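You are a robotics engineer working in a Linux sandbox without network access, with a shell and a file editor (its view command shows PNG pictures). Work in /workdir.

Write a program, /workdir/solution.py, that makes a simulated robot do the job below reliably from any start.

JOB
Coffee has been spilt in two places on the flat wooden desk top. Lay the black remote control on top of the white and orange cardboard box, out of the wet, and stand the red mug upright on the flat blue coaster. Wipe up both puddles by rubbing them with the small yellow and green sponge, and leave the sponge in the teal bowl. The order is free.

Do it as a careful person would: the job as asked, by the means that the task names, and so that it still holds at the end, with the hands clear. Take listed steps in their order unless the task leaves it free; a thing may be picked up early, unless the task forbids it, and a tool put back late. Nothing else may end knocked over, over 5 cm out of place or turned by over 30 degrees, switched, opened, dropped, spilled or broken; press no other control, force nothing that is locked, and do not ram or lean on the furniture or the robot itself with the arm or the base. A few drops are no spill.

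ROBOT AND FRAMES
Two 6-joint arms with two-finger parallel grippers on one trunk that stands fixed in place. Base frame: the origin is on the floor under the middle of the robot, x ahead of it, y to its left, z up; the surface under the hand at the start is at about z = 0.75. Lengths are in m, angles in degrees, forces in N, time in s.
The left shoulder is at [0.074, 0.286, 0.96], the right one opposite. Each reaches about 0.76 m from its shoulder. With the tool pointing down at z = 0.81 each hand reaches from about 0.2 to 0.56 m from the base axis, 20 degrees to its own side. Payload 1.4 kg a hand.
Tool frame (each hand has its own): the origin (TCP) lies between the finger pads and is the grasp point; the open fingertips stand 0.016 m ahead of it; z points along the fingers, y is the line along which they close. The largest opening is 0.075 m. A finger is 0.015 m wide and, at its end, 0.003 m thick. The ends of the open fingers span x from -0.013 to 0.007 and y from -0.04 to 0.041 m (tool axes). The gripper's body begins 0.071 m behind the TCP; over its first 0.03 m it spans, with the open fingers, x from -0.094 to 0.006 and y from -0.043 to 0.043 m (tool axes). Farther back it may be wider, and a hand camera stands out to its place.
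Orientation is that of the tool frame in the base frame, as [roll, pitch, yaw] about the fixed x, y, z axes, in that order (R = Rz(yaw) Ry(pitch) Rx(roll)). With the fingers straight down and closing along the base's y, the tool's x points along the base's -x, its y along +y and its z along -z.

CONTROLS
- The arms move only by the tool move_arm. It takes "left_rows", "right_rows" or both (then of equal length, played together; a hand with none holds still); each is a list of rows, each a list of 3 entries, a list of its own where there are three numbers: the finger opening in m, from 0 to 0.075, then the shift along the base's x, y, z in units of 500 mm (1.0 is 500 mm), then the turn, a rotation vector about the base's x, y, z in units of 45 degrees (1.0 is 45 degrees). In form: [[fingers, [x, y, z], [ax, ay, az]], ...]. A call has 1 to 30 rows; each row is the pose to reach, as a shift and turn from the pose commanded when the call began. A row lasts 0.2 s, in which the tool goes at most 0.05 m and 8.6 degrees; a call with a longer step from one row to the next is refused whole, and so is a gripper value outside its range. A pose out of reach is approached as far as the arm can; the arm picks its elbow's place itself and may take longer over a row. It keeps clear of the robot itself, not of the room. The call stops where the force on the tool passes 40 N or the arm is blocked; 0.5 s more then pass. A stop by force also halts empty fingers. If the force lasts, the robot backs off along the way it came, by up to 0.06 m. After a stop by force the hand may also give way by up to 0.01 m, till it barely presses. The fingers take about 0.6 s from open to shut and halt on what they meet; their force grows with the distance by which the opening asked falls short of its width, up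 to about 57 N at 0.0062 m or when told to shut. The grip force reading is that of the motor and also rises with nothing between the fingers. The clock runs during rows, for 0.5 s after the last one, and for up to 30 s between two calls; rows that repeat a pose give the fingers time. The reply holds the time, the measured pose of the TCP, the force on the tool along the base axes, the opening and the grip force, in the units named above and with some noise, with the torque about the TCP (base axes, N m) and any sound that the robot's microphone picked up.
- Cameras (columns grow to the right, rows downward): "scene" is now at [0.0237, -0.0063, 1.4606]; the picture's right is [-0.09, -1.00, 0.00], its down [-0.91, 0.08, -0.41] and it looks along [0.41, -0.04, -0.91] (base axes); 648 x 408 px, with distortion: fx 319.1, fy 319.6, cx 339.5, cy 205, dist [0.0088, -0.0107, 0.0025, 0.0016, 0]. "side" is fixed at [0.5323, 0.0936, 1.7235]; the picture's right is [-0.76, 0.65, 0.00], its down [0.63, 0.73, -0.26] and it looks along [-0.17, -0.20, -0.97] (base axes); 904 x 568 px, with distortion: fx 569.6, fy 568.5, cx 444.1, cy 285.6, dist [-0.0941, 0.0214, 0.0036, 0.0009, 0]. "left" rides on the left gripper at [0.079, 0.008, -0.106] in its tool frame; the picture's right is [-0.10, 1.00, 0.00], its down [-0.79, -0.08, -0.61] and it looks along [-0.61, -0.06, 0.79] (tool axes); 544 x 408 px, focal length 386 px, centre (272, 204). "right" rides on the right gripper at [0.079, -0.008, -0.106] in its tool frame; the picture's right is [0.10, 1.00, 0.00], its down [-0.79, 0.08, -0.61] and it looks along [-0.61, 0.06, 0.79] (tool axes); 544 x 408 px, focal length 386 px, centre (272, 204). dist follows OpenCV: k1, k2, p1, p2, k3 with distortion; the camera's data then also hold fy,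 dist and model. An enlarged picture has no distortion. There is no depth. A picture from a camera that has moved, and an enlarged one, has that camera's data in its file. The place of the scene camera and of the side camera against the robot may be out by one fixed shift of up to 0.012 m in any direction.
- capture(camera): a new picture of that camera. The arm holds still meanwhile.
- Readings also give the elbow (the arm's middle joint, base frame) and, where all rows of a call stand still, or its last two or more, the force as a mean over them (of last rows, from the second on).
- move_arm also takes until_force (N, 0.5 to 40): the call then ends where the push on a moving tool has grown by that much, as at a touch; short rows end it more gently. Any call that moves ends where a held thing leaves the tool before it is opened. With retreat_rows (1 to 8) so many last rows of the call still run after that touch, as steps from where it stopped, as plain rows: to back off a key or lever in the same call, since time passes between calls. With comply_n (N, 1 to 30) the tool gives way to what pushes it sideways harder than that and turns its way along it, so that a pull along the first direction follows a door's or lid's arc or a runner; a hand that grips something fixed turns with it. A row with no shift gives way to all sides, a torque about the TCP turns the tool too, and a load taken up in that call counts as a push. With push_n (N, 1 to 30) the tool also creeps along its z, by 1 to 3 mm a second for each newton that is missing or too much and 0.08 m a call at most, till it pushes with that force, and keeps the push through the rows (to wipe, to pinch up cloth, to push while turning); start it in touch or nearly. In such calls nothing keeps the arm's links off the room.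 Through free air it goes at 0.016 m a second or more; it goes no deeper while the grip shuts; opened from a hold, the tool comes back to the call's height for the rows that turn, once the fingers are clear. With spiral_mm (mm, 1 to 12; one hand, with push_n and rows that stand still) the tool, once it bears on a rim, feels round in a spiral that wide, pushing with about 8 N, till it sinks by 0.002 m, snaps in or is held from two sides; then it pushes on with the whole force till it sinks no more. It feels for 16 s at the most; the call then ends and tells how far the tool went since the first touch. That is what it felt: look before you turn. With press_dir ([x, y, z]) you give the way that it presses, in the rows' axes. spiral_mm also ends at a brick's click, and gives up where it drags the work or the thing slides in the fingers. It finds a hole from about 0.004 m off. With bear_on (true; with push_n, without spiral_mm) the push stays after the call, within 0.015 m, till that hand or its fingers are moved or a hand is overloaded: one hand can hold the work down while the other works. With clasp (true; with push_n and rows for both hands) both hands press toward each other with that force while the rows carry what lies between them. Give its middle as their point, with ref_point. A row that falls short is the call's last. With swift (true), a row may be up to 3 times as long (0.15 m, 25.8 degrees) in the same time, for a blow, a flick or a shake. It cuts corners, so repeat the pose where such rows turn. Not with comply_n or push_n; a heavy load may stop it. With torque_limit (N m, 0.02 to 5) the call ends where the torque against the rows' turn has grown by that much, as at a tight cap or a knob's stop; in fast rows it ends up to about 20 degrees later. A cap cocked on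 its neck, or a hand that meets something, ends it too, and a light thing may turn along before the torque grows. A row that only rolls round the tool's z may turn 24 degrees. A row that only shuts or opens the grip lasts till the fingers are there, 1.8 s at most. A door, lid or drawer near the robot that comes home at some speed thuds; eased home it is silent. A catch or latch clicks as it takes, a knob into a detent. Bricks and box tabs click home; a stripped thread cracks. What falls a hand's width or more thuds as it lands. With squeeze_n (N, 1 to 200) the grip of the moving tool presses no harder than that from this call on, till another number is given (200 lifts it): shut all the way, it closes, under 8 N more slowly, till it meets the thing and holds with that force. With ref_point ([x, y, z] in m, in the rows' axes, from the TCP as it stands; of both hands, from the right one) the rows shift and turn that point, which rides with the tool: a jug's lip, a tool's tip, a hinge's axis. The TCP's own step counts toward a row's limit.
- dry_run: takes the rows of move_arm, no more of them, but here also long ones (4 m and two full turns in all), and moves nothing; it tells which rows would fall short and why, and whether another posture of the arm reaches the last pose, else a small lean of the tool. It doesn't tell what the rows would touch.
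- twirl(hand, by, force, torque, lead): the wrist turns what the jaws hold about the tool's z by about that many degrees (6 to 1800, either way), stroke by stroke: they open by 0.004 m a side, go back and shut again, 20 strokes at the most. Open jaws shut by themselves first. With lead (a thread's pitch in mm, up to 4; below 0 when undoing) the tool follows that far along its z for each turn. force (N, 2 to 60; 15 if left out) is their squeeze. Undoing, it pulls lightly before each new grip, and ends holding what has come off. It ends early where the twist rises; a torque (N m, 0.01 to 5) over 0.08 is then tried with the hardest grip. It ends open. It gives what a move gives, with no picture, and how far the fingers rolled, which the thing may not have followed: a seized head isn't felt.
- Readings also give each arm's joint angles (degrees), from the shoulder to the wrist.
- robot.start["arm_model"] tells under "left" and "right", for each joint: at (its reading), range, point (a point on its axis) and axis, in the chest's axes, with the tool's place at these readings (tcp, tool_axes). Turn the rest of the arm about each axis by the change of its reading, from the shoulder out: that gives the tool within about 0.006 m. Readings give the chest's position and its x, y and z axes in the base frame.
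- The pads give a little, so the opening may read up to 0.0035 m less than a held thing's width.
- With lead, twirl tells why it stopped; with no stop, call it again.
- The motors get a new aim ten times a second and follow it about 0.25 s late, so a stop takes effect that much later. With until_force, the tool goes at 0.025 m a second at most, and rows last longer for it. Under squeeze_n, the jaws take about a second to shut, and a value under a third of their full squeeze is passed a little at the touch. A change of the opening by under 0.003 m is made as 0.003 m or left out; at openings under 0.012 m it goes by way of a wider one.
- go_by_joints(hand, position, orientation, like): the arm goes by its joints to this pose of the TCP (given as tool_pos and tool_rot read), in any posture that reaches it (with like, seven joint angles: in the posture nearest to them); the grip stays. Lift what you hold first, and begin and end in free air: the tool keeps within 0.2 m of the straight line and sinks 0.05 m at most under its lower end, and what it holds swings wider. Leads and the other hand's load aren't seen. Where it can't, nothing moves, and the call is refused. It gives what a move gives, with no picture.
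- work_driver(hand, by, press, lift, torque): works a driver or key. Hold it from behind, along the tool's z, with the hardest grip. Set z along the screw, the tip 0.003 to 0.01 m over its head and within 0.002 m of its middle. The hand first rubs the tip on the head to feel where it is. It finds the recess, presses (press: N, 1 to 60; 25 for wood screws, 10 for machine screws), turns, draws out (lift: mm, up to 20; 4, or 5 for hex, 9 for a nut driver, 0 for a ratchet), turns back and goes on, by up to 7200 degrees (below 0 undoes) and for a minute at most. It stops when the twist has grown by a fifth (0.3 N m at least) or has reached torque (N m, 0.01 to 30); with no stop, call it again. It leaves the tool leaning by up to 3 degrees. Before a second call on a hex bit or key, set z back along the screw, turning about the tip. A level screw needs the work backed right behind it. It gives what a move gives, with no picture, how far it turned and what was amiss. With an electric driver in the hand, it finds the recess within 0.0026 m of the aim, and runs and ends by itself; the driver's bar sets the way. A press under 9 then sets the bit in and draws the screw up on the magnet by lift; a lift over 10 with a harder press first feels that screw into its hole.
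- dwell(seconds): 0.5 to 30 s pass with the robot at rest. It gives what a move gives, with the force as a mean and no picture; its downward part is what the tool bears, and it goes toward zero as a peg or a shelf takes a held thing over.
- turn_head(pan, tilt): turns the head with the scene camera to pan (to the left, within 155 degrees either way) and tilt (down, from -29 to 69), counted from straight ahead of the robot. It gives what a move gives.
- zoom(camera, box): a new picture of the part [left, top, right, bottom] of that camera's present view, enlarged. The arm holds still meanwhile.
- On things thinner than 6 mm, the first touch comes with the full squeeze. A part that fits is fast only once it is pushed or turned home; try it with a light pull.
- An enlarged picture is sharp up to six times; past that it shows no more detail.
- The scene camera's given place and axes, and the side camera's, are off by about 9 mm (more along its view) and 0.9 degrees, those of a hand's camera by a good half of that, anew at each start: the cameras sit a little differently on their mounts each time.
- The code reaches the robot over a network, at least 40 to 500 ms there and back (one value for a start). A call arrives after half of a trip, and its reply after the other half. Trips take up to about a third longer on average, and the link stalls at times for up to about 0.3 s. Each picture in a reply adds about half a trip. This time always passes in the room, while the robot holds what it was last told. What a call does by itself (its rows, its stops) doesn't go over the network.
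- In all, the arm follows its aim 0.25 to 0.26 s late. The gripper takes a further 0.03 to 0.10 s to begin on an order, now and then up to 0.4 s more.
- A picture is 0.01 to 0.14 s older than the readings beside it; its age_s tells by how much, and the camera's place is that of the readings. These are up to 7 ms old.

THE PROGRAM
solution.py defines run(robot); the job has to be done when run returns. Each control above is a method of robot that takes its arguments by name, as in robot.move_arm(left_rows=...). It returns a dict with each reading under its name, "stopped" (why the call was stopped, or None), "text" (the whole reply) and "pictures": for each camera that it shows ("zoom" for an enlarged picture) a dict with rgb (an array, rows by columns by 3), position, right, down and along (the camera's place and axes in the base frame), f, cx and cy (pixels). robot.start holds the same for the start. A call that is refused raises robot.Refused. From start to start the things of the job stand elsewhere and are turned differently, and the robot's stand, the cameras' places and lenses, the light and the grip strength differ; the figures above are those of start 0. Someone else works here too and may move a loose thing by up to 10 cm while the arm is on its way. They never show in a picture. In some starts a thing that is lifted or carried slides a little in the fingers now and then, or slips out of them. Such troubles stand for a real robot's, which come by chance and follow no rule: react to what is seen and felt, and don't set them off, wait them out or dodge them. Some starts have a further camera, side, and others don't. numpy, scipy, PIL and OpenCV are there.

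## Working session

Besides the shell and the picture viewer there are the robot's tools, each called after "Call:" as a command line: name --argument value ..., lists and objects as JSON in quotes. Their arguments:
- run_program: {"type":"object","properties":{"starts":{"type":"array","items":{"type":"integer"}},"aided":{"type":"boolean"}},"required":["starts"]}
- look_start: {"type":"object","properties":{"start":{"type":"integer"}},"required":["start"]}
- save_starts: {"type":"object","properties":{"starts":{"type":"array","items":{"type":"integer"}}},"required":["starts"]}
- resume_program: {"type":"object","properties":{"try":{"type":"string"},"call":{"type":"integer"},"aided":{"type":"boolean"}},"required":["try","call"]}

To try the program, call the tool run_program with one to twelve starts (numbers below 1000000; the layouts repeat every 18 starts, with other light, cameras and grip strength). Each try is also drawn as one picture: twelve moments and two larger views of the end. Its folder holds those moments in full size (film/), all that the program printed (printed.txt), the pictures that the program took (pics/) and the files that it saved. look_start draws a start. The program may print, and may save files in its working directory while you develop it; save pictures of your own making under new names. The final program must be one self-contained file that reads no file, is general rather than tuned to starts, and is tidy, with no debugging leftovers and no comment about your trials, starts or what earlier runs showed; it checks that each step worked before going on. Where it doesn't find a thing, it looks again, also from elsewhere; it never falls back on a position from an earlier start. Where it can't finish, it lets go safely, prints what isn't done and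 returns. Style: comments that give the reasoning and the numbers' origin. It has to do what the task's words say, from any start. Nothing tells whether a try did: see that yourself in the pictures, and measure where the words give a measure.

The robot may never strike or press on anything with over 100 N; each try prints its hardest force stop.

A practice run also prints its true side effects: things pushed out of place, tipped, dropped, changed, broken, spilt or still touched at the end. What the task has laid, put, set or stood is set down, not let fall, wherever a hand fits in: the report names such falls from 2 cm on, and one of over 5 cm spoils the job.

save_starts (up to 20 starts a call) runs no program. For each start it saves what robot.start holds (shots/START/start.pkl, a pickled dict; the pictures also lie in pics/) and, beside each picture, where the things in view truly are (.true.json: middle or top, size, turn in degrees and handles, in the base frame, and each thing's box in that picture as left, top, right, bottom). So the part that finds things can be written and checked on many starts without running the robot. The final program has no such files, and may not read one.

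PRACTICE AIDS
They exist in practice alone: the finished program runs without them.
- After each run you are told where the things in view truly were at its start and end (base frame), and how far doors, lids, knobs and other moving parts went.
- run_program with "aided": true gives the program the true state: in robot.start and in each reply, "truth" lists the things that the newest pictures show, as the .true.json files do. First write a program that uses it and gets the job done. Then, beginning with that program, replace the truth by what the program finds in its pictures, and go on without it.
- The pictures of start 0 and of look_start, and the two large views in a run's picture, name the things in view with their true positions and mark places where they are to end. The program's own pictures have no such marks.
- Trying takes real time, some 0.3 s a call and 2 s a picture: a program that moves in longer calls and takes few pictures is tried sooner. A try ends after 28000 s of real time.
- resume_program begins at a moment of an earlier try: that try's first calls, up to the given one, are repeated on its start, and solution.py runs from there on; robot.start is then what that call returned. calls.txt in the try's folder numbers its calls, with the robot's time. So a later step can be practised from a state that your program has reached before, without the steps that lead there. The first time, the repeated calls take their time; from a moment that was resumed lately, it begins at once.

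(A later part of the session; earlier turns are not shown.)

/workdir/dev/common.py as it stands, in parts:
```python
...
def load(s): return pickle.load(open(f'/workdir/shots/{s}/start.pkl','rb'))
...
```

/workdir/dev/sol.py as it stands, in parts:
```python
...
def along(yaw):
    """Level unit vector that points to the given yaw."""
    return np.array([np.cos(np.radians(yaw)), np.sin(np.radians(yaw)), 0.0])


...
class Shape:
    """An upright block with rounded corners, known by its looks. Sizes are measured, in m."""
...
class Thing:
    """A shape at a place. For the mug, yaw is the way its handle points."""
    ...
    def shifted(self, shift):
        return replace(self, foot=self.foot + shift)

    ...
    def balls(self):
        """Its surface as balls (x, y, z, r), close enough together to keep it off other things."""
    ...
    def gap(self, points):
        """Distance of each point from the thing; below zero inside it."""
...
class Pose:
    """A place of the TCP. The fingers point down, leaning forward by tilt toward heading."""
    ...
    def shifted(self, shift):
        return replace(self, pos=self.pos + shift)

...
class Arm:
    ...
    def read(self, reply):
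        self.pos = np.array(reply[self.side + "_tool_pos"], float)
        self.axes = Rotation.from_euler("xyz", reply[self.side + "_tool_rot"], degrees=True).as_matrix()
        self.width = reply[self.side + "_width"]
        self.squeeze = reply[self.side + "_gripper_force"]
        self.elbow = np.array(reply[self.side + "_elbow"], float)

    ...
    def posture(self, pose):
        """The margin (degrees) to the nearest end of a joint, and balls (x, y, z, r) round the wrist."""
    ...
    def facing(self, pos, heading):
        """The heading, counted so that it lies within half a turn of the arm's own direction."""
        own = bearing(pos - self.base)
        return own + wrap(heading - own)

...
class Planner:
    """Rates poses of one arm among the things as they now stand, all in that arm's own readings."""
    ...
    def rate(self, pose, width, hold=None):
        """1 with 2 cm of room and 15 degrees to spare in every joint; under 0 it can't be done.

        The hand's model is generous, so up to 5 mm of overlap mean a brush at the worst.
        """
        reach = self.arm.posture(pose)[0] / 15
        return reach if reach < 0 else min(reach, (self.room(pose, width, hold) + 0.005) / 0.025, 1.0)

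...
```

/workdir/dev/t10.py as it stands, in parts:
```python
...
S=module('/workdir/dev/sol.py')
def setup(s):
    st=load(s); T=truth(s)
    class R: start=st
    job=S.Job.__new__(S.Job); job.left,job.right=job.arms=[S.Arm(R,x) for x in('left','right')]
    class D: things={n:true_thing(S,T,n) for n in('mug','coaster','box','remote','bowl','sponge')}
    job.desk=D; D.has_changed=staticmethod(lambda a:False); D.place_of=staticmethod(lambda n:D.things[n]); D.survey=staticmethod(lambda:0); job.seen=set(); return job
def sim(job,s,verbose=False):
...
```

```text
truly, parts that move: remote control power key slides from 0 (shut) to 2 (open) mm: -0 at the start, -0 to -0 on the way, -0 at the end; remote control input key slides from 0 (shut) to 2 (open) mm: -0 at the start, -0 to -0 on the way, -0 at the end; remote control brighter key slides from 0 (shut) to 2 (open) mm: -0 at the start, -0 to -0 on the way, -0 at the end; black keyboard mute key slides from 0 (shut) to 4 (open) mm: -0 at the start, -0 to -0 on the way, -0 at the end; remote control dimmer key slides from 0 (shut) to 2 (open) mm: -0 at the start, -0 to -0 on the way, -0 at the end; black keyboard number pad enter key slides from 0 (shut) to 4 (open) mm: -0 at the start, -0 to -0 on the way, -0 at the end; black keyboard number pad dot key slides from 0 (shut) to 4 (open) mm: -0 at the start, -0 to -0 on the way, -0 at the end; black keyboard calc key slides from 0 (shut) to 4 (open) mm: -0 at the start, -0 to -0 on the way, -0 at the end
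  STOP 206.5 stopped in row 4 (right hand): the held thing left the tool; the comma
  STOP 245.0 stopped in row 4 (right hand): the held thing left the tool; the comma
  STOP 274.2 stopped in row 3 (right hand): the held thing left the tool; the comma
All is done.

start 408: the program ran to its end; ended at 287 s after 228 calls; force stops 0; side effects: none; picture: runs/025_start408/film.png
truly, at the start (base frame, m): remote control middle [0.49, 0.0, 0.76], turned -90.0 degrees; thermal box middle [0.494, 0.156, 0.783], turned -84.0 degrees; mug middle [0.36, 0.131, 0.8], turned 89.0 degrees; printed coaster middle [0.632, 0.126, 0.76], turned -65.0 degrees; sponge middle [0.362, -0.213, 0.766]; food bowl middle [0.507, -0.262, 0.771], turned -162.0 degrees; remote control dimmer key middle [0.485, -0.009, 0.771], slid to -0.0 (shut 0.0, open 0.002); remote control brighter key middle [0.51, 0.009, 0.771], slid to -0.0 (shut 0.0, open 0.002); remote control input key middle [0.535, -0.009, 0.771], slid to -0.0 (shut 0.0, open 0.002); remote control power key middle [0.558, 0.009, 0.771], slid to -0.0 (shut 0.0, open 0.002); black keyboard mute key middle [0.45, 0.372, 0.774], slid to -0.0 (shut 0.0, open 0.004); black keyboard number pad enter key middle [0.469, 0.372, 0.774], slid to -0.0 (shut 0.0, open 0.004); black keyboard number pad dot key middle [0.45, 0.391, 0.774], slid to -0.0 (shut 0.0, open 0.004); black keyboard calc key middle [0.488, 0.373, 0.774], slid to -0.0 (shut 0.0, open 0.004); lower boom arm middle [0.65, -0.406, 1.029], turned to -0.0 degrees (shut -25.0, open 20.0); black keyboard number pad three key middle [0.469, 0.391, 0.774], slid to -0.0 (shut 0.0, open 0.004)
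truly, at the end (base frame, m): remote control middle [0.497, 0.164, 0.823], turned -176.0 degrees; thermal box middle [0.494, 0.156, 0.783], turned -84.0 degrees; mug middle [0.618, 0.135, 0.814], turned 150.0 degrees; printed coaster middle [0.632, 0.126, 0.76], turned -65.0 degrees; sponge middle [0.509, -0.261, 0.776]; food bowl middle [0.508, -0.262, 0.771], turned -162.0 degrees; gamepad right stick middle [0.352, 0.498, 0.799], turned to -0.0 degrees (shut -20.0, open 20.0); gamepad left stick middle [0.343, 0.541, 0.799], turned to -0.0 degrees (shut -20.0, open 20.0); gamepad two key middle [0.375, 0.474, 0.79], slid to -0.0 (shut 0.0, open 0.002); gamepad one key middle [0.38, 0.489, 0.79], slid to -0.0 (shut 0.0, open 0.002); gamepad pause key middle [0.374, 0.525, 0.791], slid to -0.0 (shut 0.0, open 0.002); gamepad middle [0.341, 0.519, 0.773], turned -78.0 degrees; gamepad cross key middle [0.36, 0.568, 0.791], slid to -0.0 (shut 0.0, open 0.002); black keyboard down key middle [0.448, 0.448, 0.774], slid to -0.0 (shut 0.0, open 0.004); black keyboard right key middle [0.449, 0.429, 0.774], slid to -0.0 (shut 0.0, open 0.004); black keyboard left key middle [0.448, 0.467, 0.774], slid to -0.0 (shut 0.0, open 0.004)
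truly, parts that move: remote control dimmer key slides from 0 (shut) to 2 (open) mm: -0 at the start, -0 to -0 on the way, -0 at the end; remote control brighter key slides from 0 (shut) to 2 (open) mm: -0 at the start, -0 to -0 on the way, -0 at the end; remote control input key slides from 0 (shut) to 2 (open) mm: -0 at the start, -0 to -0 on the way, -0 at the end; remote control power key slides from 0 (shut) to 2 (open) mm: -0 at the start, -0 to -0 on the way, -0 at the end; black keyboard mute key slides from 0 (shut) to 4 (open) mm: -0 at the start, -0 to -0 on the way, -0 at the end; black keyboard number pad enter key slides from 0 (shut) to 4 (open) mm: -0 at the start, -0 to -0 on the way, -0 at the end; black keyboard number pad dot key slides from 0 (shut) to 4 (open) mm: -0 at the start, -0 to -0 on the way, -0 at the end; black keyboard calc key slides from 0 (shut) to 4 (open) mm: -0 at the start, -0 to -0 on the way, -0 at the end
All is done.

start 409: the program ran to its end; ended at 317 s after 209 calls; force stops 0; side effects: none; picture: runs/025_start409/film.png
truly, at the start (base frame, m): remote control middle [0.54, 0.0, 0.76], turned -90.0 degrees; thermal box middle [0.532, 0.147, 0.783], turned -80.0 degrees; mug middle [0.399, 0.077, 0.8], turned -90.0 degrees; printed coaster middle [0.683, 0.121, 0.76], turned -64.0 degrees; sponge middle [0.39, -0.203, 0.766]; food bowl middle [0.56, -0.266, 0.771], turned -77.0 degrees; remote control dimmer key middle [0.535, -0.009, 0.771], slid to -0.0 (shut 0.0, open 0.002); remote control brighter key middle [0.56, 0.009, 0.771], slid to -0.0 (shut 0.0, open 0.002); remote control input key middle [0.585, -0.009, 0.771], slid to -0.0 (shut 0.0, open 0.002); remote control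 power key middle [0.608, 0.009, 0.771], slid to -0.0 (shut 0.0, open 0.002)
truly, at the end (base frame, m): remote control middle [0.539, 0.161, 0.823], turned -159.0 degrees; thermal box middle [0.532, 0.147, 0.783], turned -80.0 degrees; mug middle [0.68, 0.103, 0.814], turned -93.0 degrees; printed coaster middle [0.683, 0.121, 0.76], turned -64.0 degrees; sponge middle [0.565, -0.266, 0.777]; food bowl middle [0.564, -0.265, 0.771], turned -77.0 degrees; gamepad right stick middle [0.402, 0.498, 0.799], turned to -0.0 degrees (shut -20.0, open 20.0); gamepad left stick middle [0.393, 0.541, 0.799], turned to -0.0 degrees (shut -20.0, open 20.0); gamepad two key middle [0.425, 0.474, 0.79], slid to -0.0 (shut 0.0, open 0.002); gamepad one key middle [0.43, 0.489, 0.79], slid to -0.0 (shut 0.0, open 0.002); gamepad middle [0.391, 0.519, 0.773], turned -78.0 degrees; gamepad pause key middle [0.424, 0.525, 0.791], slid to -0.0 (shut 0.0, open 0.002); gamepad cross key middle [0.41, 0.568, 0.791], slid to -0.0 (shut 0.0, open 0.002); black keyboard down key middle [0.498, 0.448, 0.774], slid to -0.0 (shut 0.0, open 0.004); black keyboard right key middle [0.499, 0.429, 0.774], slid to -0.0 (shut 0.0, open 0.004); black keyboard left key middle [0.498, 0.467, 0.774], slid to -0.0 (shut 0.0, open 0.004)
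truly, parts that move: remote control dimmer key slides from 0 (shut) to 2 (open) mm: -0 at the start, -0 to -0 on the way, -0 at the end; remote control brighter key slides from 0 (shut) to 2 (open) mm: -0 at the start, -0 to -0 on the way, -0 at the end; remote control input key slides from 0 (shut) to 2 (open) mm: -0 at the start, -0 to -0 on the way, -0 at the end; remote control power key slides from 0 (shut) to 2 (open) mm: -0 at the start, -0 to -0 on the way, -0 at the end; gamepad right stick turns from -20 (shut) to 20 (open) degrees: 0 at the start, 0 to 0 on the way, -0 at the end; gamepad left stick turns from -20 (shut) to 20 (open) degrees: 0 at the start, 0 to 0 on the way, -0 at the end; gamepad two key slides from 0 (shut) to 2 (open) mm: -0 at the start, -0 to -0 on the way, -0 at the end; gamepad one key slides from 0 (shut) to 2 (open) mm: -0 at the start, -0 to -0 on the way, -0 at the end
  STOP 191.6 stopped in row 1 (right hand): the held thing left the tool; the comma
  STOP 222.4 stopped in row 4 (right hand): the held thing left the tool; the comma
All is done.

start 406: the program ran to its end; ended at 250 s after 184 calls; force stops 0; side effects: none; picture: runs/025_start406/film.png
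truly, at the start (base frame, m): remote control middle [0.49, 0.05, 0.76], turned -90.0 degrees; thermal box middle [0.474, 0.236, 0.783], turned 84.0 degrees; mug middle [0.345, 0.186, 0.8], turned -83.0 degrees; printed coaster middle [0.634, 0.221, 0.76], turned 127.0 degrees; sponge middle [0.332, -0.132, 0.766]; food bowl middle [0.499, -0.217, 0.771], turned 154.0 degrees; remote control dimmer key middle [0.485, 0.041, 0.771], slid to -0.0 (shut 0.0, open 0.002); remote control brighter key middle [0.51, 0.059, 0.771], slid to -0.0 (shut 0.0, open 0.002); remote control input key middle [0.535, 0.041, 0.771], slid to -0.0 (shut 0.0, open 0.002); remote control power key middle [0.558, 0.059, 0.771], slid to -0.0 (shut 0.0, open 0.002); black keyboard mute key middle [0.45, 0.422, 0.774], slid to -0.0 (shut 0.0, open 0.004); black keyboard number pad enter key middle [0.469, 0.422, 0.774], slid to -0.0 (shut 0.0, open 0.004); black keyboard number pad dot key middle [0.449, 0.441, 0.774], slid to -0.0 (shut 0.0, open 0.004); black keyboard calc key middle [0.488, 0.423, 0.774], slid to -0.0 (shut 0.0, open 0.004); black keyboard number pad three key middle [0.468, 0.441, 0.774], slid to -0.0 (shut 0.0, open 0.004); black keyboard number pad zero key middle [0.449, 0.46, 0.774], slid to -0.0 (shut 0.0, open 0.004)
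truly, at the end (base frame, m): remote control middle [0.475, 0.223, 0.823], turned -9.0 degrees; thermal box middle [0.474, 0.236, 0.783], turned 84.0 degrees; mug middle [0.629, 0.207, 0.814], turned -88.0 degrees; printed coaster middle [0.634, 0.221, 0.76], turned 127.0 degrees; sponge middle [0.506, -0.222, 0.777]; food bowl middle [0.505, -0.22, 0.771], turned 149.0 degrees; gamepad right stick middle [0.352, 0.548, 0.799], turned to -0.0 degrees (shut -20.0, open 20.0); gamepad left stick middle [0.342, 0.591, 0.799], turned to -0.0 degrees (shut -20.0, open 20.0); gamepad pause key middle [0.373, 0.575, 0.791], slid to -0.0 (shut 0.0, open 0.002); gamepad middle [0.341, 0.569, 0.773], turned -78.0 degrees; gamepad cross key middle [0.36, 0.618, 0.791], slid to -0.0 (shut 0.0, open 0.002); black keyboard number pad dot key middle [0.45, 0.441, 0.774], slid to -0.0 (shut 0.0, open 0.004); black keyboard mute key middle [0.45, 0.422, 0.774], slid to -0.0 (shut 0.0, open 0.004); black keyboard number pad zero key middle [0.449, 0.46, 0.774], slid to -0.0 (shut 0.0, open 0.004); black keyboard right key middle [0.449, 0.479, 0.774], slid to -0.0 (shut 0.0, open 0.004); black keyboard down key middle [0.448, 0.498, 0.774], slid to -0.0 (shut 0.0, open 0.004)
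truly, parts that move: remote control dimmer key slides from 0 (shut) to 2 (open) mm: -0 at the start, -0 to -0 on the way, -0 at the end; remote control brighter key slides from 0 (shut) to 2 (open) mm: -0 at the start, -0 to -0 on the way, -0 at the end; remote control input key slides from 0 (shut) to 2 (open) mm: -0 at the start, -0 to -0 on the way, -0 at the end; remote control power key slides from 0 (shut) to 2 (open) mm: -0 at the start, -0 to -0 on the way, -0 at the end; black keyboard mute key slides from 0 (shut) to 4 (open) mm: -0 at the start, -0 to -0 on the way, -0 at the end; black keyboard number pad enter key slides from 0 (shut) to 4 (open) mm: -0 at the start, -0 to -0 on the way, -0 at the end; black keyboard number pad dot key slides from 0 (shut) to 4 (open) mm: -0 at the start, -0 to -0 on the way, -0 at the end; black keyboard calc key slides from 0 (shut) to 4 (open) mm: -0 at the start, -0 to -0 on the way, -0 at the end
  STOP 141.9 stopped in row 2 (right hand): the held thing left the tool; the comma
All is done.
```

```bash
cd /workdir; python3 dev/tl.py 025_start396 18 50 | cut -c1-170; cat /tmp/t22b.txt | cut -c1-160
```

```text
18 31s l n1 [0.39  0.115 0.87 ] lag[2 1 3] h-88 t56 w49.9 g0 F[ 2 -1  1] 
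19 32s l n1 [0.387 0.114 0.861] lag[1 1 3] h-88 t56 w49.9 g0 F[0 0 2] 
20 33s l n1 [0.388 0.114 0.854] lag[2 1 3] h-88 t56 w49.9 g0 F[1 0 2] 
21 34s l n1 [0.388 0.114 0.845] lag[2 0 3] h-88 t56 w49.9 g0 F[-1  1  2] 
22 35s l n1 [0.386 0.115 0.839] lag[2 1 2] h-88 t56 w49.9 g0 F[0 0 2] 
23 37s l n2 [0.385 0.115 0.839] lag[0 0 2] h-88 t56 w8.4 g58 F[0 0 3]  mug[0.349, 0.098, 0.801],-84.0,0
24 38s l n4 [0.38  0.119 0.87 ] lag[ -5   5 -14] h-88 t54 w8.4 g57 F[ 2 -1 -6]  mug[0.342, 0.103, 0.831],-85.0,1
25 40s l n1 [0.385 0.118 0.883] lag[ -5   8 -14] h-88 t55 w8.4 g57 F[ 2  0 -5]  mug[0.349, 0.102, 0.843],-85.0,1
26 z:scene
27 45s l n20 [0.379 0.027 0.896] lag[-217  -77  -42] h-81 t58 w0.0 g43 F[ 0 -1 -1] stopped in row 6 (left hand): the held thing left the tool;  rem[0.49, -0.051, 0.76],-9
28 46s l n1 [0.378 0.028 0.896] lag[-1  1  0] h-81 t57 w0.0 g43 F[-3  2 -1]  mug[0.385, -0.017, 0.788],0.0,89
29 52s l n20 [0.24  0.431 1.001] lag[0 1 1] h30 t0 w74.9 g0 F[-3 -2 -2] 
30 z:scene
31 z:scene
32 z:scene
33 62s l n13 [0.317 0.38  0.981] lag[-3  0  1] h-39 t0 w74.9 g0 F[-4 -1 -3] 
34 c:left
35 64s l n1 [0.317 0.38  0.981] lag[-3  0  1] h-39 t0 w74.9 g0 F[-3  0 -2] 
36 67s l n13 [0.239 0.429 0.998] lag[-1 -1 -2] h29 t1 w74.9 g0 F[-1 -1 -2] 
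37 74s l n18 [ 0.288 -0.     0.926] lag[-1  2  1] h-8 t10 w49.9 g0 F[-2  3 -2] 
38 z:scene
39 c:left
40 77s l n1 [ 0.288 -0.     0.926] lag[-1  2  1] h-8 t10 w49.9 g0 F[-2  4 -1] 
41 82s l n18 [0.242 0.429 0.997] lag[ 2 -1 -3] h30 t1 w74.9 g0 F[-1  0 -2] 
42 z:scene
43 z:scene
44 z:scene
45 92s l n13 [0.318 0.379 0.981] lag[-2 -1  1] h-39 t0 w74.9 g0 F[-2  1 -1] 
46 c:left
47 93s l n1 [0.318 0.379 0.981] lag[-2 -1  1] h-40 t0 w74.9 g0 F[-3  1 -1] 
48 97s l n13 [0.24  0.431 0.996] lag[-1  1 -4] h29 t1 w74.9 g0 F[ 1  0 -3] 
49 103s l n18 [0.289 0.006 0.924] lag[-2  2  0] h-14 t10 w49.9 g0 F[-2  4 -1] 
50 z:scene
024_start300 106 parked miss set() changed {'remote': 34} bad {'remote': [-4, -21, 0]}
024_start300 108  miss set() changed {} bad {'remote': [-4, -21, 0]}
024_start300 124  miss {'sponge'} changed {} bad {'remote': [-4, -21, 0]}
024_start300 169  miss {'sponge'} changed {} bad {'remote': [-4, -21, 0]}
024_start300 172  miss {'sponge'} changed {} bad {'remote': [-4, -21, 0]}
024_start300 174  miss {'sponge'} changed {} bad {'remote': [-4, -21, 0]}
024_start300 193  miss {'sponge'} changed {} bad {'remote': [-4, -21, 0]}
024_start300 202 parked miss set() changed {} bad {'remote': [-4, -21, 0]}
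024_start300 20 surveys
024_start303 110 parked miss set() changed {'remote': 27} bad {'remote': [-3, -21, 0]}
024_start303 112  miss {'bowl'} changed {} bad {'remote': [-3, -21, 0]}
024_start303 128  miss {'sponge'} changed {} bad {'remote': [-3, -21, 0]}
024_start303 173  miss {'sponge'} changed {} bad {'remote': [-3, -21, 0]}
024_start303 176  miss {'sponge'} changed {} bad {'remote': [-3, -21, 0]}
024_start303 178  miss {'sponge'} changed {} bad {'remote': [-3, -21, 0]}
024_start303 195  miss {'sponge'} changed {} bad {'remote': [-3, -21, 0]}
024_start303 204 parked miss set() changed {} bad {'remote': [-3, -21, 0]}
024_start303 20 surveys
024_start305 26  miss {'box', 'mug'} changed {} bad {'box': [-51, 39, 0]}
024_start305 30 parked miss set() changed {'box': 67} bad {}
024_start305 124 parked miss set() changed {'remote': 29} bad {'remote': [-19, -11, 0]}
024_start305 126  miss {'bowl'} changed {} bad {'remote': [-19, -11, 0]}
024_start305 142  miss {'sponge'} changed {} bad {'remote': [-19, -11, 0]}
024_start305 187  miss {'sponge'} changed {} bad {'remote': [-19, -11, 0]}
024_start305 190  miss {'sponge'} changed {} bad {'remote': [-19, -11, 0]}
024_start305 192  miss {'sponge'} changed {} bad {'remote': [-19, -11, 0]}
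024_start305 211  miss {'sponge'} changed {} bad {'remote': [-19, -11, 0]}
024_start305 220 parked miss set() changed {} bad {'remote': [-19, -11, 0]}
024_start305 23 surveys
024_start308 76 parked miss set() changed {'mug': 18} bad {}
024_start308 160 parked miss set() changed {'remote': 43} bad {'remote': [-1, 29, 0]}
024_start308 162  miss {'bowl'} changed {} bad {'remote': [-1, 29, 0]}
024_start308 178  miss {'sponge'} changed {} bad {'remote': [-1, 29, 0]}
024_start308 225  miss {'sponge'} changed {} bad {'remote': [-1, 29, 0]}
024_start308 228  miss {'sponge'} changed {} bad {'remote': [-1, 29, 0]}
024_start308 230  miss {'sponge'} changed {} bad {'remote': [-1, 29, 0]}
024_start308 249  miss {'sponge', 'bowl'} changed {} bad {'remote': [-1, 29, 0]}
024_start308 258 parked miss set() changed {} bad {'remote': [-1, 29, 0]}
024_start308 25 surveys
024_start310 12  miss {'wallet', 'coaster', 'box', 'remote'} changed {'mug': 57} bad {}
024_start310 22 surveys
024_start311 104 parked miss set() changed {'remote': 22} bad {}
024_start311 20 surveys
024_start313 12  miss {'coaster', 'box'} changed {'mug': 67} bad {}
024_start313 51 parked miss set() changed {'mug': 25} bad {}
024_start313 89 parked miss set() changed {'mug': 17} bad {}
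024_start313 128 parked miss set() changed {'mug': 12} bad {}
024_start313 168 parked miss set() changed {'remote': 36} bad {'remote': [0, 30, 0]}
024_start313 170  miss set() changed {} bad {'remote': [0, 30, 0]}
024_start313 185  miss {'sponge'} changed {} bad {'remote': [0, 30, 0]}
024_start313 231  miss {'sponge'} changed {} bad {'remote': [0, 30, 0]}
024_start313 234  miss {'sponge'} changed {} bad {'remote': [0, 30, 0]}
024_start313 236  miss {'sponge'} changed {} bad {'remote': [0, 30, 0]}
024_start313 255  miss {'sponge'} changed {} bad {'remote': [0, 30, 0]}
024_start313 264 parked miss set() changed {} bad {'remote': [0, 30, 0]}
024_start313 30 surveys
024_start314 18 surveys
024_start317 48 parked miss set() changed {'mug': 16} bad {}
024_start317 23 surveys
019_start201 114 parked miss set() changed {'remote': 14} bad {}
019_start201 22 surveys
019_start204 49 parked miss set() changed {'mug': 17} bad {}
019_start204 90 parked miss set() changed {'remote': 37} bad {'remote': [-1, -47, 0]}
019_start204 92  miss {'bowl'} changed {} bad {'remote': [-1, -47, 0]}
019_start204 107  miss {'sponge'} changed {} bad {'remote': [-1, -47, 0]}
019_start204 151  miss {'sponge'} changed {} bad {'remote': [-1, -47, 0]}
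019_start204 154  miss {'sponge'} changed {} bad {'remote': [-1, -47, 0]}
019_start204 156  miss {'sponge'} changed {} bad {'remote': [-1, -47, 0]}
019_start204 175  miss {'sponge', 'bowl'} changed {} bad {'remote': [-1, -47, 0]}
019_start204 181 parked miss set() changed {} bad {'remote': [-1, -47, 0]}
019_start204 18 surveys
019_start205 51 parked miss set() changed {'mug': 25} bad {}
019_start205 128 parked miss set() changed {'remote': 38} bad {'remote': [1, 31, 0]}
019_start205 130  miss set() changed {} bad {'remote': [1, 31, 0]}
019_start205 144  miss {'sponge'} changed {} bad {'remote': [1, 31, 0]}
019_start205 189  miss {'sponge'} changed {} bad {'remote': [1, 31, 0]}
019_start205 192  miss {'sponge'} changed {} bad {'remote': [1, 31, 0]}
019_start205 194  miss {'sponge'} changed {} bad {'remote': [1, 31, 0]}
019_start205 213  miss {'sponge'} changed {} bad {'remote': [1, 31, 0]}
019_start205 219 parked miss set() changed {} bad {'remote': [1, 31, 0]}
019_start205 23 surveys
019_start208 20 surveys
019_start209 23 surveys
019_start211 109 parked miss set() changed {'remote': 41} bad {'remote': [-12, 23, 0]}
019_start211 110 parked miss {'mug', 'wallet', 'coaster', 'box', 'bowl', 'sponge'} changed {} bad {'remote': [-12, 23, 0]}
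019_start211 112  miss {'bowl'} changed {} bad {'remote': [-12, 23, 0]}
019_start211 128  miss {'sponge'} changed {} bad {'remote': [-12, 23, 0]}
019_start211 178  miss {'sponge'} changed {} bad {'remote': [-12, 23, 0]}
019_start211 181  miss {'sponge'} changed {} bad {'remote': [-12, 23, 0]}
019_start211 183  miss {'sponge'} changed {} bad {'remote': [-12, 23, 0]}
019_start211 202  miss {'sponge'} changed {} bad {'remote': [-12, 23, 0]}
019_start211 208 parked miss set() changed {} bad {'remote': [-12, 23, 0]}
019_start211 21 surveys
```

View /workdir/runs/025_start396/film.png

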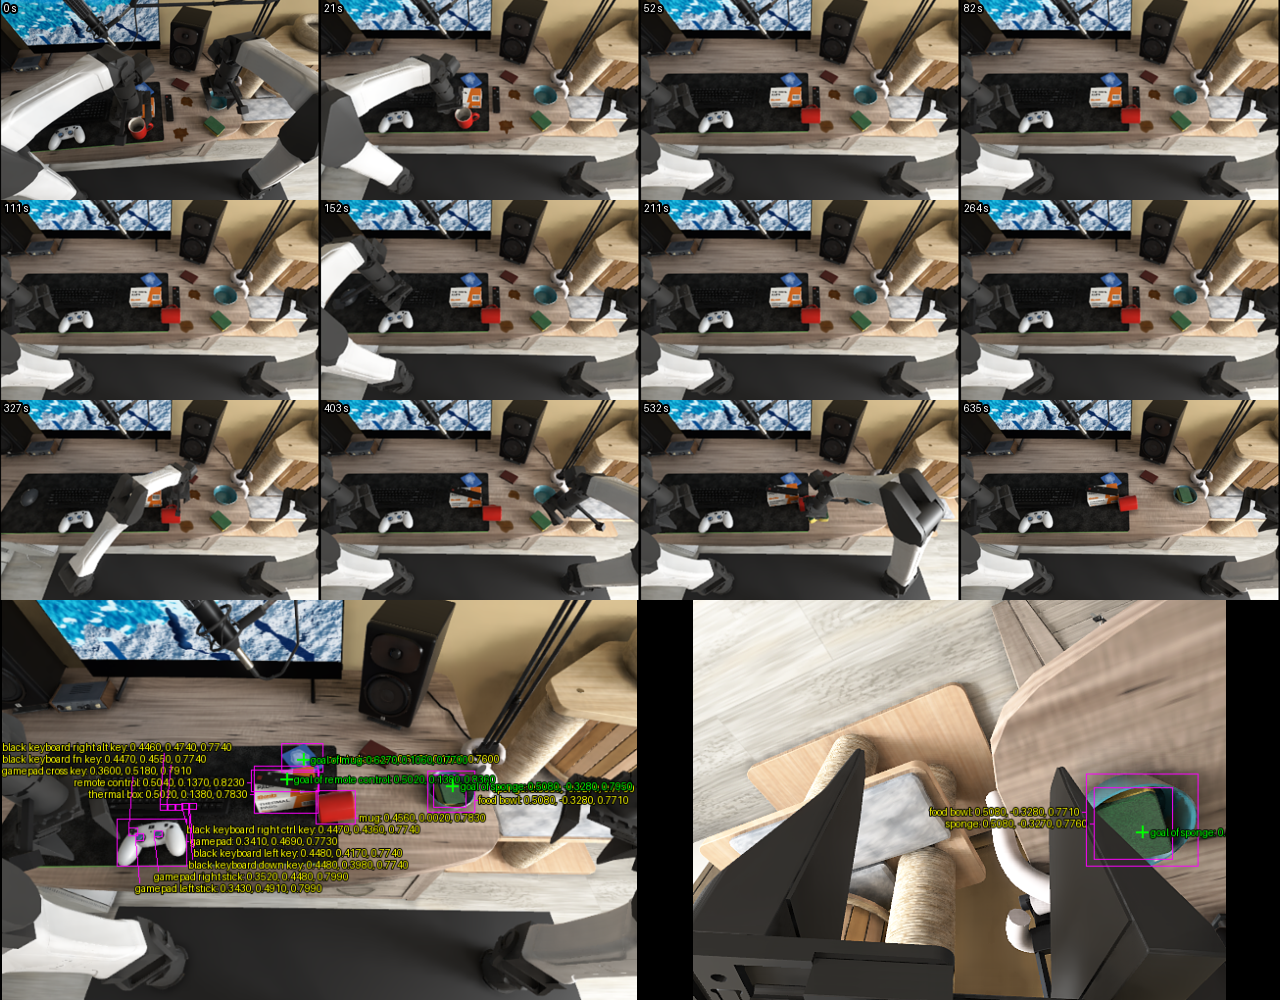

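```bash
cd /workdir; cat dev/tl.py; cat dev/rec.py; sed -n 1,200p dev/replay.py; for d in runs/0*; do if grep -q "left hand): the held thing left\|slipped" $d/printed.txt 2>/dev/null; then echo $d; grep "left hand): the held thing left\|slipped" $d/printed.txt | cut -c1-110; fi; done; ls runs | wc -l
```

```text
import sys; from common import *
run=sys.argv[1]; L=pickle.load(open(f'/workdir/runs/{run}/log.pkl','rb')); a=int(sys.argv[2]); b=int(sys.argv[3])
aim={s:np.array(L[0][2][s+'_tool_pos']) for s in('left','right')}; last={}
short={'mug':'mug','remote control':'rem','sponge':'spo','thermal box':'box','printed coaster':'coa','food bowl':'bowl','leather wallet':'wal'}
for i,(n,k,r) in enumerate(L):
    out=''
    if n=='move_arm':
        s='left' if 'left_rows' in k else 'right'; rows=k[s+'_rows']; p=np.array(r[s+'_tool_pos']); aim[s]=aim[s]+0.5*np.array(rows[-1][1])
        R=Rot.from_euler('xyz',r[s+'_tool_rot'],degrees=True).as_matrix()
        out=f"{r['time']:.0f}s {s[0]} n{len(rows)} {p.round(3)} lag{((p-aim[s])*1000).round().astype(int)} h{np.degrees(np.arctan2(R[1,1],R[0,1]))-90:.0f} t{np.degrees(np.arccos(-R[2,2])):.0f} w{r[s+'_width']*1000:.1f} g{r[s+'_gripper_force']:.0f} F{np.round(r[s+'_force']).astype(int)} {(r['stopped'] or '')[:60]}"
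        ex=[l for l in r['text'].split('\n') if not l.startswith(('left','right','chest','head','time','stopped'))]
        if ex: out+=str(ex)
        if r['stopped']: aim[s]=p
    elif n in('capture','zoom'): out=n[0]+':'+k['camera']
    else: out=n
    for t in (r.get('truth') or []) if isinstance(r,dict) else []:
        if t['name'] in short:
            v=(tuple(t['centre']),t.get('yaw'),t.get('tilt'))
            if last.get(t['name'])!=v: out+=f" {short[t['name']]}{list(v[0])},{v[1]},{v[2]}"; last[t['name']]=v
    if a<=i<=b: print(i,out)


# ---- development only
import pickle
class Rec:
    def __init__(s,robot): s._r=robot; s.start=robot.start; s.Refused=robot.Refused; s.log=[('start',{},robot.start)]
    def __getattr__(s,name):
        f=getattr(s._r,name)
        def call(**kw):
            r=f(**kw); s.log.append((name,kw,r))
            if r.get('stopped'): print('  STOP',r['time'],r['stopped'][:70])
            return r
        return call
    def note(s,*a): s.log.append(('note',{},a))
    def save(s): pickle.dump(s.log,open('log.pkl','wb'))
def true_thing(T,name):
    key={'mug':'mug','coaster':'printed coaster','box':'thermal box','remote':'remote control','bowl':'food bowl','sponge':'sponge'}[name]
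    t=[t for t in T if t['name']==key][0]; c=np.array(t['centre'],float); shape=globals()[name.upper()]
    if name=='sponge':
        k=np.array(t['corners'])[:,:2]; e=[k[1]-k[0],k[2]-k[1]]; e=max(e,key=np.linalg.norm)
        return Thing(shape,np.r_[c[:2],c[2]-0.016],bearing(e))
    yaw=t['yaw']+(90 if name=='remote' else 0); c[2]=t['foot_top_z'][0]
    if name=='mug': c=c-0.019*along(yaw)
    return Thing(shape,c,yaw)
def mm(v): return np.round(np.array(v)*1000,1)
"""replay RUN: runs the run's own solution.py against its log; records every refine() result"""
import sys,types; from common import *
class Done(Exception): pass
class Fake:
    class Refused(Exception): pass
    def __init__(s,L,stop): s.L=[e for e in L]; s.i=0; s.start=L[0][2]; s.stop=stop
    def __getattr__(s,name):
        def call(**kw):
            s.i+=1
            while s.i<len(s.L) and s.L[s.i][0]=='note': s.i+=1
            if s.i>=len(s.L) or s.i>s.stop: raise Done()
            n,k,r=s.L[s.i]
            if n!=name: print('diverged at',s.i,n,name); raise Done()
            return r
        return call
def module(path):
    S=types.ModuleType('S'); sys.modules['S']=S; exec(compile(open(path).read(),path,'exec'),S.__dict__); return S
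def replay(run,stop=9999,path=None,hook=None):
    L=pickle.load(open(f'/workdir/runs/{run}/log.pkl','rb'))
    S=module(path or f'/workdir/runs/{run}/solution.py'); R=Fake(L,stop); fits=[]
    f0=S.refine
    def refine(view,guess,*a,**k):
        out=f0(view,guess,*a,**k); fits.append((R.i,view,guess,k,out)); return out
    S.refine=refine
    if hook: hook(S,R)
    job=S.Job.__new__(S.Job)
    try: job.__init__(R); job.work()
    except (Done,S.Setback): pass
    return S,L,job,fits
def truth_at(L,i):
    T={}
    for n,k,r in L[:i+1]:
        if isinstance(r,dict):
            for t in r.get('truth') or []: T[t['name']]=t
    return T
runs/008_start3
  STOP 41.6 stopped in row 14 (left hand): the held thing left the tool; the comma
While standing the mug on the coaster: the left arm was stopped: stopped in row 14 (left hand): the held thing
runs/009_start19
  STOP 29.0 stopped in row 5 (left hand): the held thing left the tool; the comman
While standing the mug on the coaster: the left arm was stopped: stopped in row 5 (left hand): the held thing 
runs/014_start29
  STOP 53.5 stopped in row 5 (left hand): the held thing left the tool; the comman
While standing the mug on the coaster: the left arm was stopped: stopped in row 5 (left hand): the held thing 
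runs/014_start45
  STOP 38.6 stopped in row 18 (left hand): the held thing left the tool; the comma
While standing the mug on the coaster: the left arm was stopped: stopped in row 18 (left hand): the held thing
runs/015_start29
  STOP 38.6 stopped in row 1 (left hand): the held thing left the tool; the comman
While standing the mug on the coaster: the left arm was stopped: stopped in row 1 (left hand): the held thing 
  STOP 145.9 stopped in row 6 (left hand): the held thing left the tool; the comman
While laying the remote on the box: the left arm was stopped: stopped in row 6 (left hand): the held thing lef
runs/024_start305
  STOP 44.8 stopped in row 2 (left hand): the held thing left the tool; the comman
While standing the mug on the coaster: the left arm was stopped: stopped in row 2 (left hand): the held thing 
runs/025_start396
  STOP 45.1 stopped in row 6 (left hand): the held thing left the tool; the comman
While standing the mug on the coaster: the left arm was stopped: stopped in row 6 (left hand): the held thing 
runs/025_start417
  STOP 164.1 stopped in row 6 (left hand): the held thing left the tool; the comman
While laying the remote on the box: the left arm was stopped: stopped in row 6 (left hand): the held thing lef
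100
```

```bash
cd /workdir; cat > dev/slips.py <<'EOF'
from common import *
import glob,os
for d in sorted(glob.glob('/workdir/runs/0*')):
    if not os.path.exists(d+'/printed.txt') or 'left hand): the held thing left' not in open(d+'/printed.txt').read(): continue
    L=pickle.load(open(d+'/log.pkl','rb'))
    for i,(n,k,r) in enumerate(L):
        if n=='move_arm' and r['stopped'] and 'left hand): the held' in r['stopped']:
            def T(rng,name):
                for j in rng:
                    if isinstance(L[j][2],dict):
                        for t in L[j][2].get('truth') or []:
                            if t['name']==name: return t['centre'],t.get('yaw'),t.get('tilt')
            prev=[L[j][2] for j in range(i) if L[j][0]=='move_arm'][-1]
            print(os.path.basename(d),i,'w',prev['left_width'],'from',np.round(prev['left_tool_pos'],3),'at',np.round(r['left_tool_pos'],3),r['stopped'][8:17],'| after',T(range(i+1,len(L)),'mug' if prev['left_width']<.02 else 'remote control'))
EOF
python3 dev/slips.py; ls -d runs/0* | sed 's/_start.*//' | uniq -c | tr '\n' ' '
```

```text
008_start3 32 w 0.0049 from [0.378 0.299 0.911] at [0.631 0.209 0.926] in row 14 | after ([0.644, 0.213, 0.788], -80.0, 89)
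009_start19 22 w 0.0075 from [0.322 0.186 0.839] at [0.321 0.189 0.88 ] in row 5  | after ([0.316, 0.182, 0.8], 8.0, 0)
014_start29 30 w 0.0086 from [0.442 0.149 0.842] at [0.44  0.149 0.882] in row 5  | after ([0.421, 0.135, 0.8], 162.0, 0)
014_start45 26 w 0.0083 from [0.436 0.191 0.896] at [0.621 0.152 0.933] in row 18 | after ([0.595, 0.151, 0.8], -128.0, 0)
015_start29 26 w 0.0086 from [0.398 0.112 0.868] at [0.413 0.1   0.895] in row 1  | after ([0.408, 0.103, 0.8], 164.0, 0)
015_start29 88 w 0.0414 from [ 0.562 -0.002  0.768] at [ 0.56  -0.001  0.801] in row 6  | after ([0.573, 0.007, 0.76], -86.0, 0)
024_start305 27 w 0.0031 from [0.328 0.074 0.888] at [0.331 0.071 0.91 ] in row 2  | after ([0.336, 0.059, 0.8], -88.0, 0)
025_start396 27 w 0.0084 from [0.385 0.118 0.883] at [0.379 0.027 0.896] in row 6  | after ([0.385, -0.017, 0.788], 0.0, 89)
025_start417 109 w 0.0418 from [0.462 0.052 0.812] at [0.475 0.065 0.889] in row 6  | after ([0.463, 0.047, 0.76], -82.0, 0)
      1 runs/002       1 runs/003       1 runs/004       3 runs/005       1 runs/006       1 runs/007       4 runs/008       8 runs/009       1 runs/010       1 runs/011       1 runs/012      12 runs/013      12 runs/014      12 runs/015       1 runs/016      12 runs/019       1 runs/020       1 runs/021       1 runs/022       1 runs/023      12 runs/024      12 runs/025 
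```

```bash
cd /workdir; cat dev/common.py dev/pp.py; cat > dev/t40.py <<'EOF'
"""share of fallen mugs that can be pinched"""
from t10 import *
from dataclasses import replace
rng=np.random.default_rng(0); from collections import Counter
C=Counter(); N=0
for s in range(18):
    job=setup(s); things=dict(job.desk.things); out,info,log=sim(setup(s),s)
    path=[l[3].pos for l in log if l[0]=='m-carry']
    for k in range(25):
        for _ in range(200):
            p=path[int(rng.random()**1.5*len(path))]+np.r_[rng.normal(0,.04,2),0]; phi=rng.uniform(-180,180); p[2]=.752
            body=S.Thing(S.Shape('',.095,.078,.078,.001),p,phi)
            if all(t.gap(body.balls()[:,:3]).min()>0 for n,t in things.items() if n!='mug'): break
        side=rng.choice([-1,1]); ok=set()
        for arm in job.arms:
            pl=S.Planner(arm,job.desk,('mug',))
            for var,tilts in((1,(-34,-28,-22)),(2,(56,50))):
                for tilt in tilts:
                    pos=p+S.along(phi)*(.0475-(.011 if var==1 else .004))+side*.037*S.along(phi+90)+.039*S.UP+(0 if var==1 else .013)*S.UP
                    pose=S.Pose(pos,arm.facing(pos,phi if var==1 else phi+180),tilt)
                    r=min(pl.rate(pose,.05),pl.rate(pose.shifted(.03*S.along(phi)),.05),arm.posture(pose.shifted(.06*S.UP))[0]/15)
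                    if r>0.1: ok.add((arm.side,var))
        N+=1
        for o in ok: C[o]+=1
        C['any']+=bool(ok); C['left']+=any(o[0]=='left' for o in ok); C['v1']+=any(o[1]==1 for o in ok); C['v2']+=any(o[1]==2 for o in ok)
print(N,{k:round(v/N,2) for k,v in C.items()})
EOF
cd dev; python3 t40.py; python3 pp.py 025_start396 30 34 39 31
```

```text
import pickle, json, glob, os, numpy as np, cv2
def load(s): return pickle.load(open(f'/workdir/shots/{s}/start.pkl','rb'))
def truth(s):
    T={}
    for f in glob.glob(f'/workdir/shots/{s}/pics/*.true.json'):
        for t in json.load(open(f))['things']: T.setdefault(t['name'],t)
    return T
def sheet(ims,cols,path,labels=None):
    h=max(i.shape[0] for i in ims); w=max(i.shape[1] for i in ims)
    rows=(len(ims)+cols-1)//cols
    out=np.zeros((rows*h,cols*w,3),np.uint8)
    for k,i in enumerate(ims):
        i=np.ascontiguousarray(i).copy()
        if labels: cv2.putText(i,str(labels[k]),(4,18),0,0.6,(255,255,0),2)
        r,c=divmod(k,cols); out[r*h:r*h+i.shape[0],c*w:c*w+i.shape[1]]=i
    cv2.imwrite(path,out[...,::-1])
from scipy.spatial.transform import Rotation as Rot
from scipy.optimize import least_squares
np.set_printoptions(precision=4,suppress=True,linewidth=170)
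def cam(p):
    K=np.array([[p['f'],0,p['cx']],[0,p.get('fy',p['f']),p['cy']],[0,0,1.]])
    return K,np.array(p.get('dist',np.zeros(5)),float),Rot.from_matrix(np.array([p['right'],p['down'],p['along']]).T).as_matrix(),np.array(p['position'],float)
def ray(p,uv):
    K,D,R,c=cam(p); n=cv2.undistortPoints(np.array(uv,float).reshape(-1,1,2),K,D).reshape(-1,2)
    return c,np.c_[n,np.ones(len(n))]@R.T
def proj(p,X,R=None,c=None):
    K,D,R0,c0=cam(p); R=R0 if R is None else R; c=c0 if c is None else c
    return cv2.projectPoints((np.array(X,float).reshape(-1,3)-c)@R,np.zeros(3),np.zeros(3),K,D)[0].reshape(-1,2)
def true_thing(S,T,name):
    key={'mug':'mug','coaster':'printed coaster','box':'thermal box','remote':'remote control','bowl':'food bowl','sponge':'sponge'}[name]
    t=T[key]; c=np.array(t['centre'],float); shape=getattr(S,name.upper())
    if name=='sponge':
        k=np.array(t['corners'])[:,:2]; e=[k[1]-k[0],k[2]-k[1]]; e=max(e,key=np.linalg.norm)
        return S.Thing(shape,np.r_[c[:2],c[2]-0.016],S.bearing(e))
    yaw=t['yaw']+(90 if name=='remote' else 0); c[2]=t['foot_top_z'][0]
    if name=='mug': c=c-0.019*S.along(yaw)
    return S.Thing(shape,c,yaw)
def draw(S,view,things,im=None,lean=None,pivot=None,col=(255,0,255)):
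    im=(255*(view.rgb/255.)**0.7).astype(np.uint8) if im is None else im
    for t in things:
        P=S.outline(view,t)[0]
        if t.shape is S.MUG: P=np.vstack([P,t.handle()])
        if lean is not None: P=(P-pivot)@S.turn(lean)+pivot
        for q in view.project(P):
            if np.abs(q).max()<5000: cv2.circle(im,(int(round(q[0])),int(round(q[1]))),1,col,-1)
    return im
import sys; from common import *
run=sys.argv[1]; L=pickle.load(open(f'/workdir/runs/{run}/log.pkl','rb'))
ims=[];lab=[]
for c in map(int,sys.argv[2:]):
    r=L[c][2]; p=list(r['pictures'].values())[0]; im=p['rgb']
    if not isinstance(im,np.ndarray): im=cv2.imdecode(np.frombuffer(im,np.uint8),1)[...,::-1]
    ims.append(cv2.resize(im,(600,int(600*im.shape[0]/im.shape[1])))); lab.append(c)
sheet(ims,3,'/workdir/dev/a.png',lab)
450 {('right', 1): 0.08, 'any': 0.49, 'left': 0.42, 'v1': 0.36, 'v2': 0.39, ('left', 2): 0.22, ('left', 1): 0.3, ('right', 2): 0.24}
```

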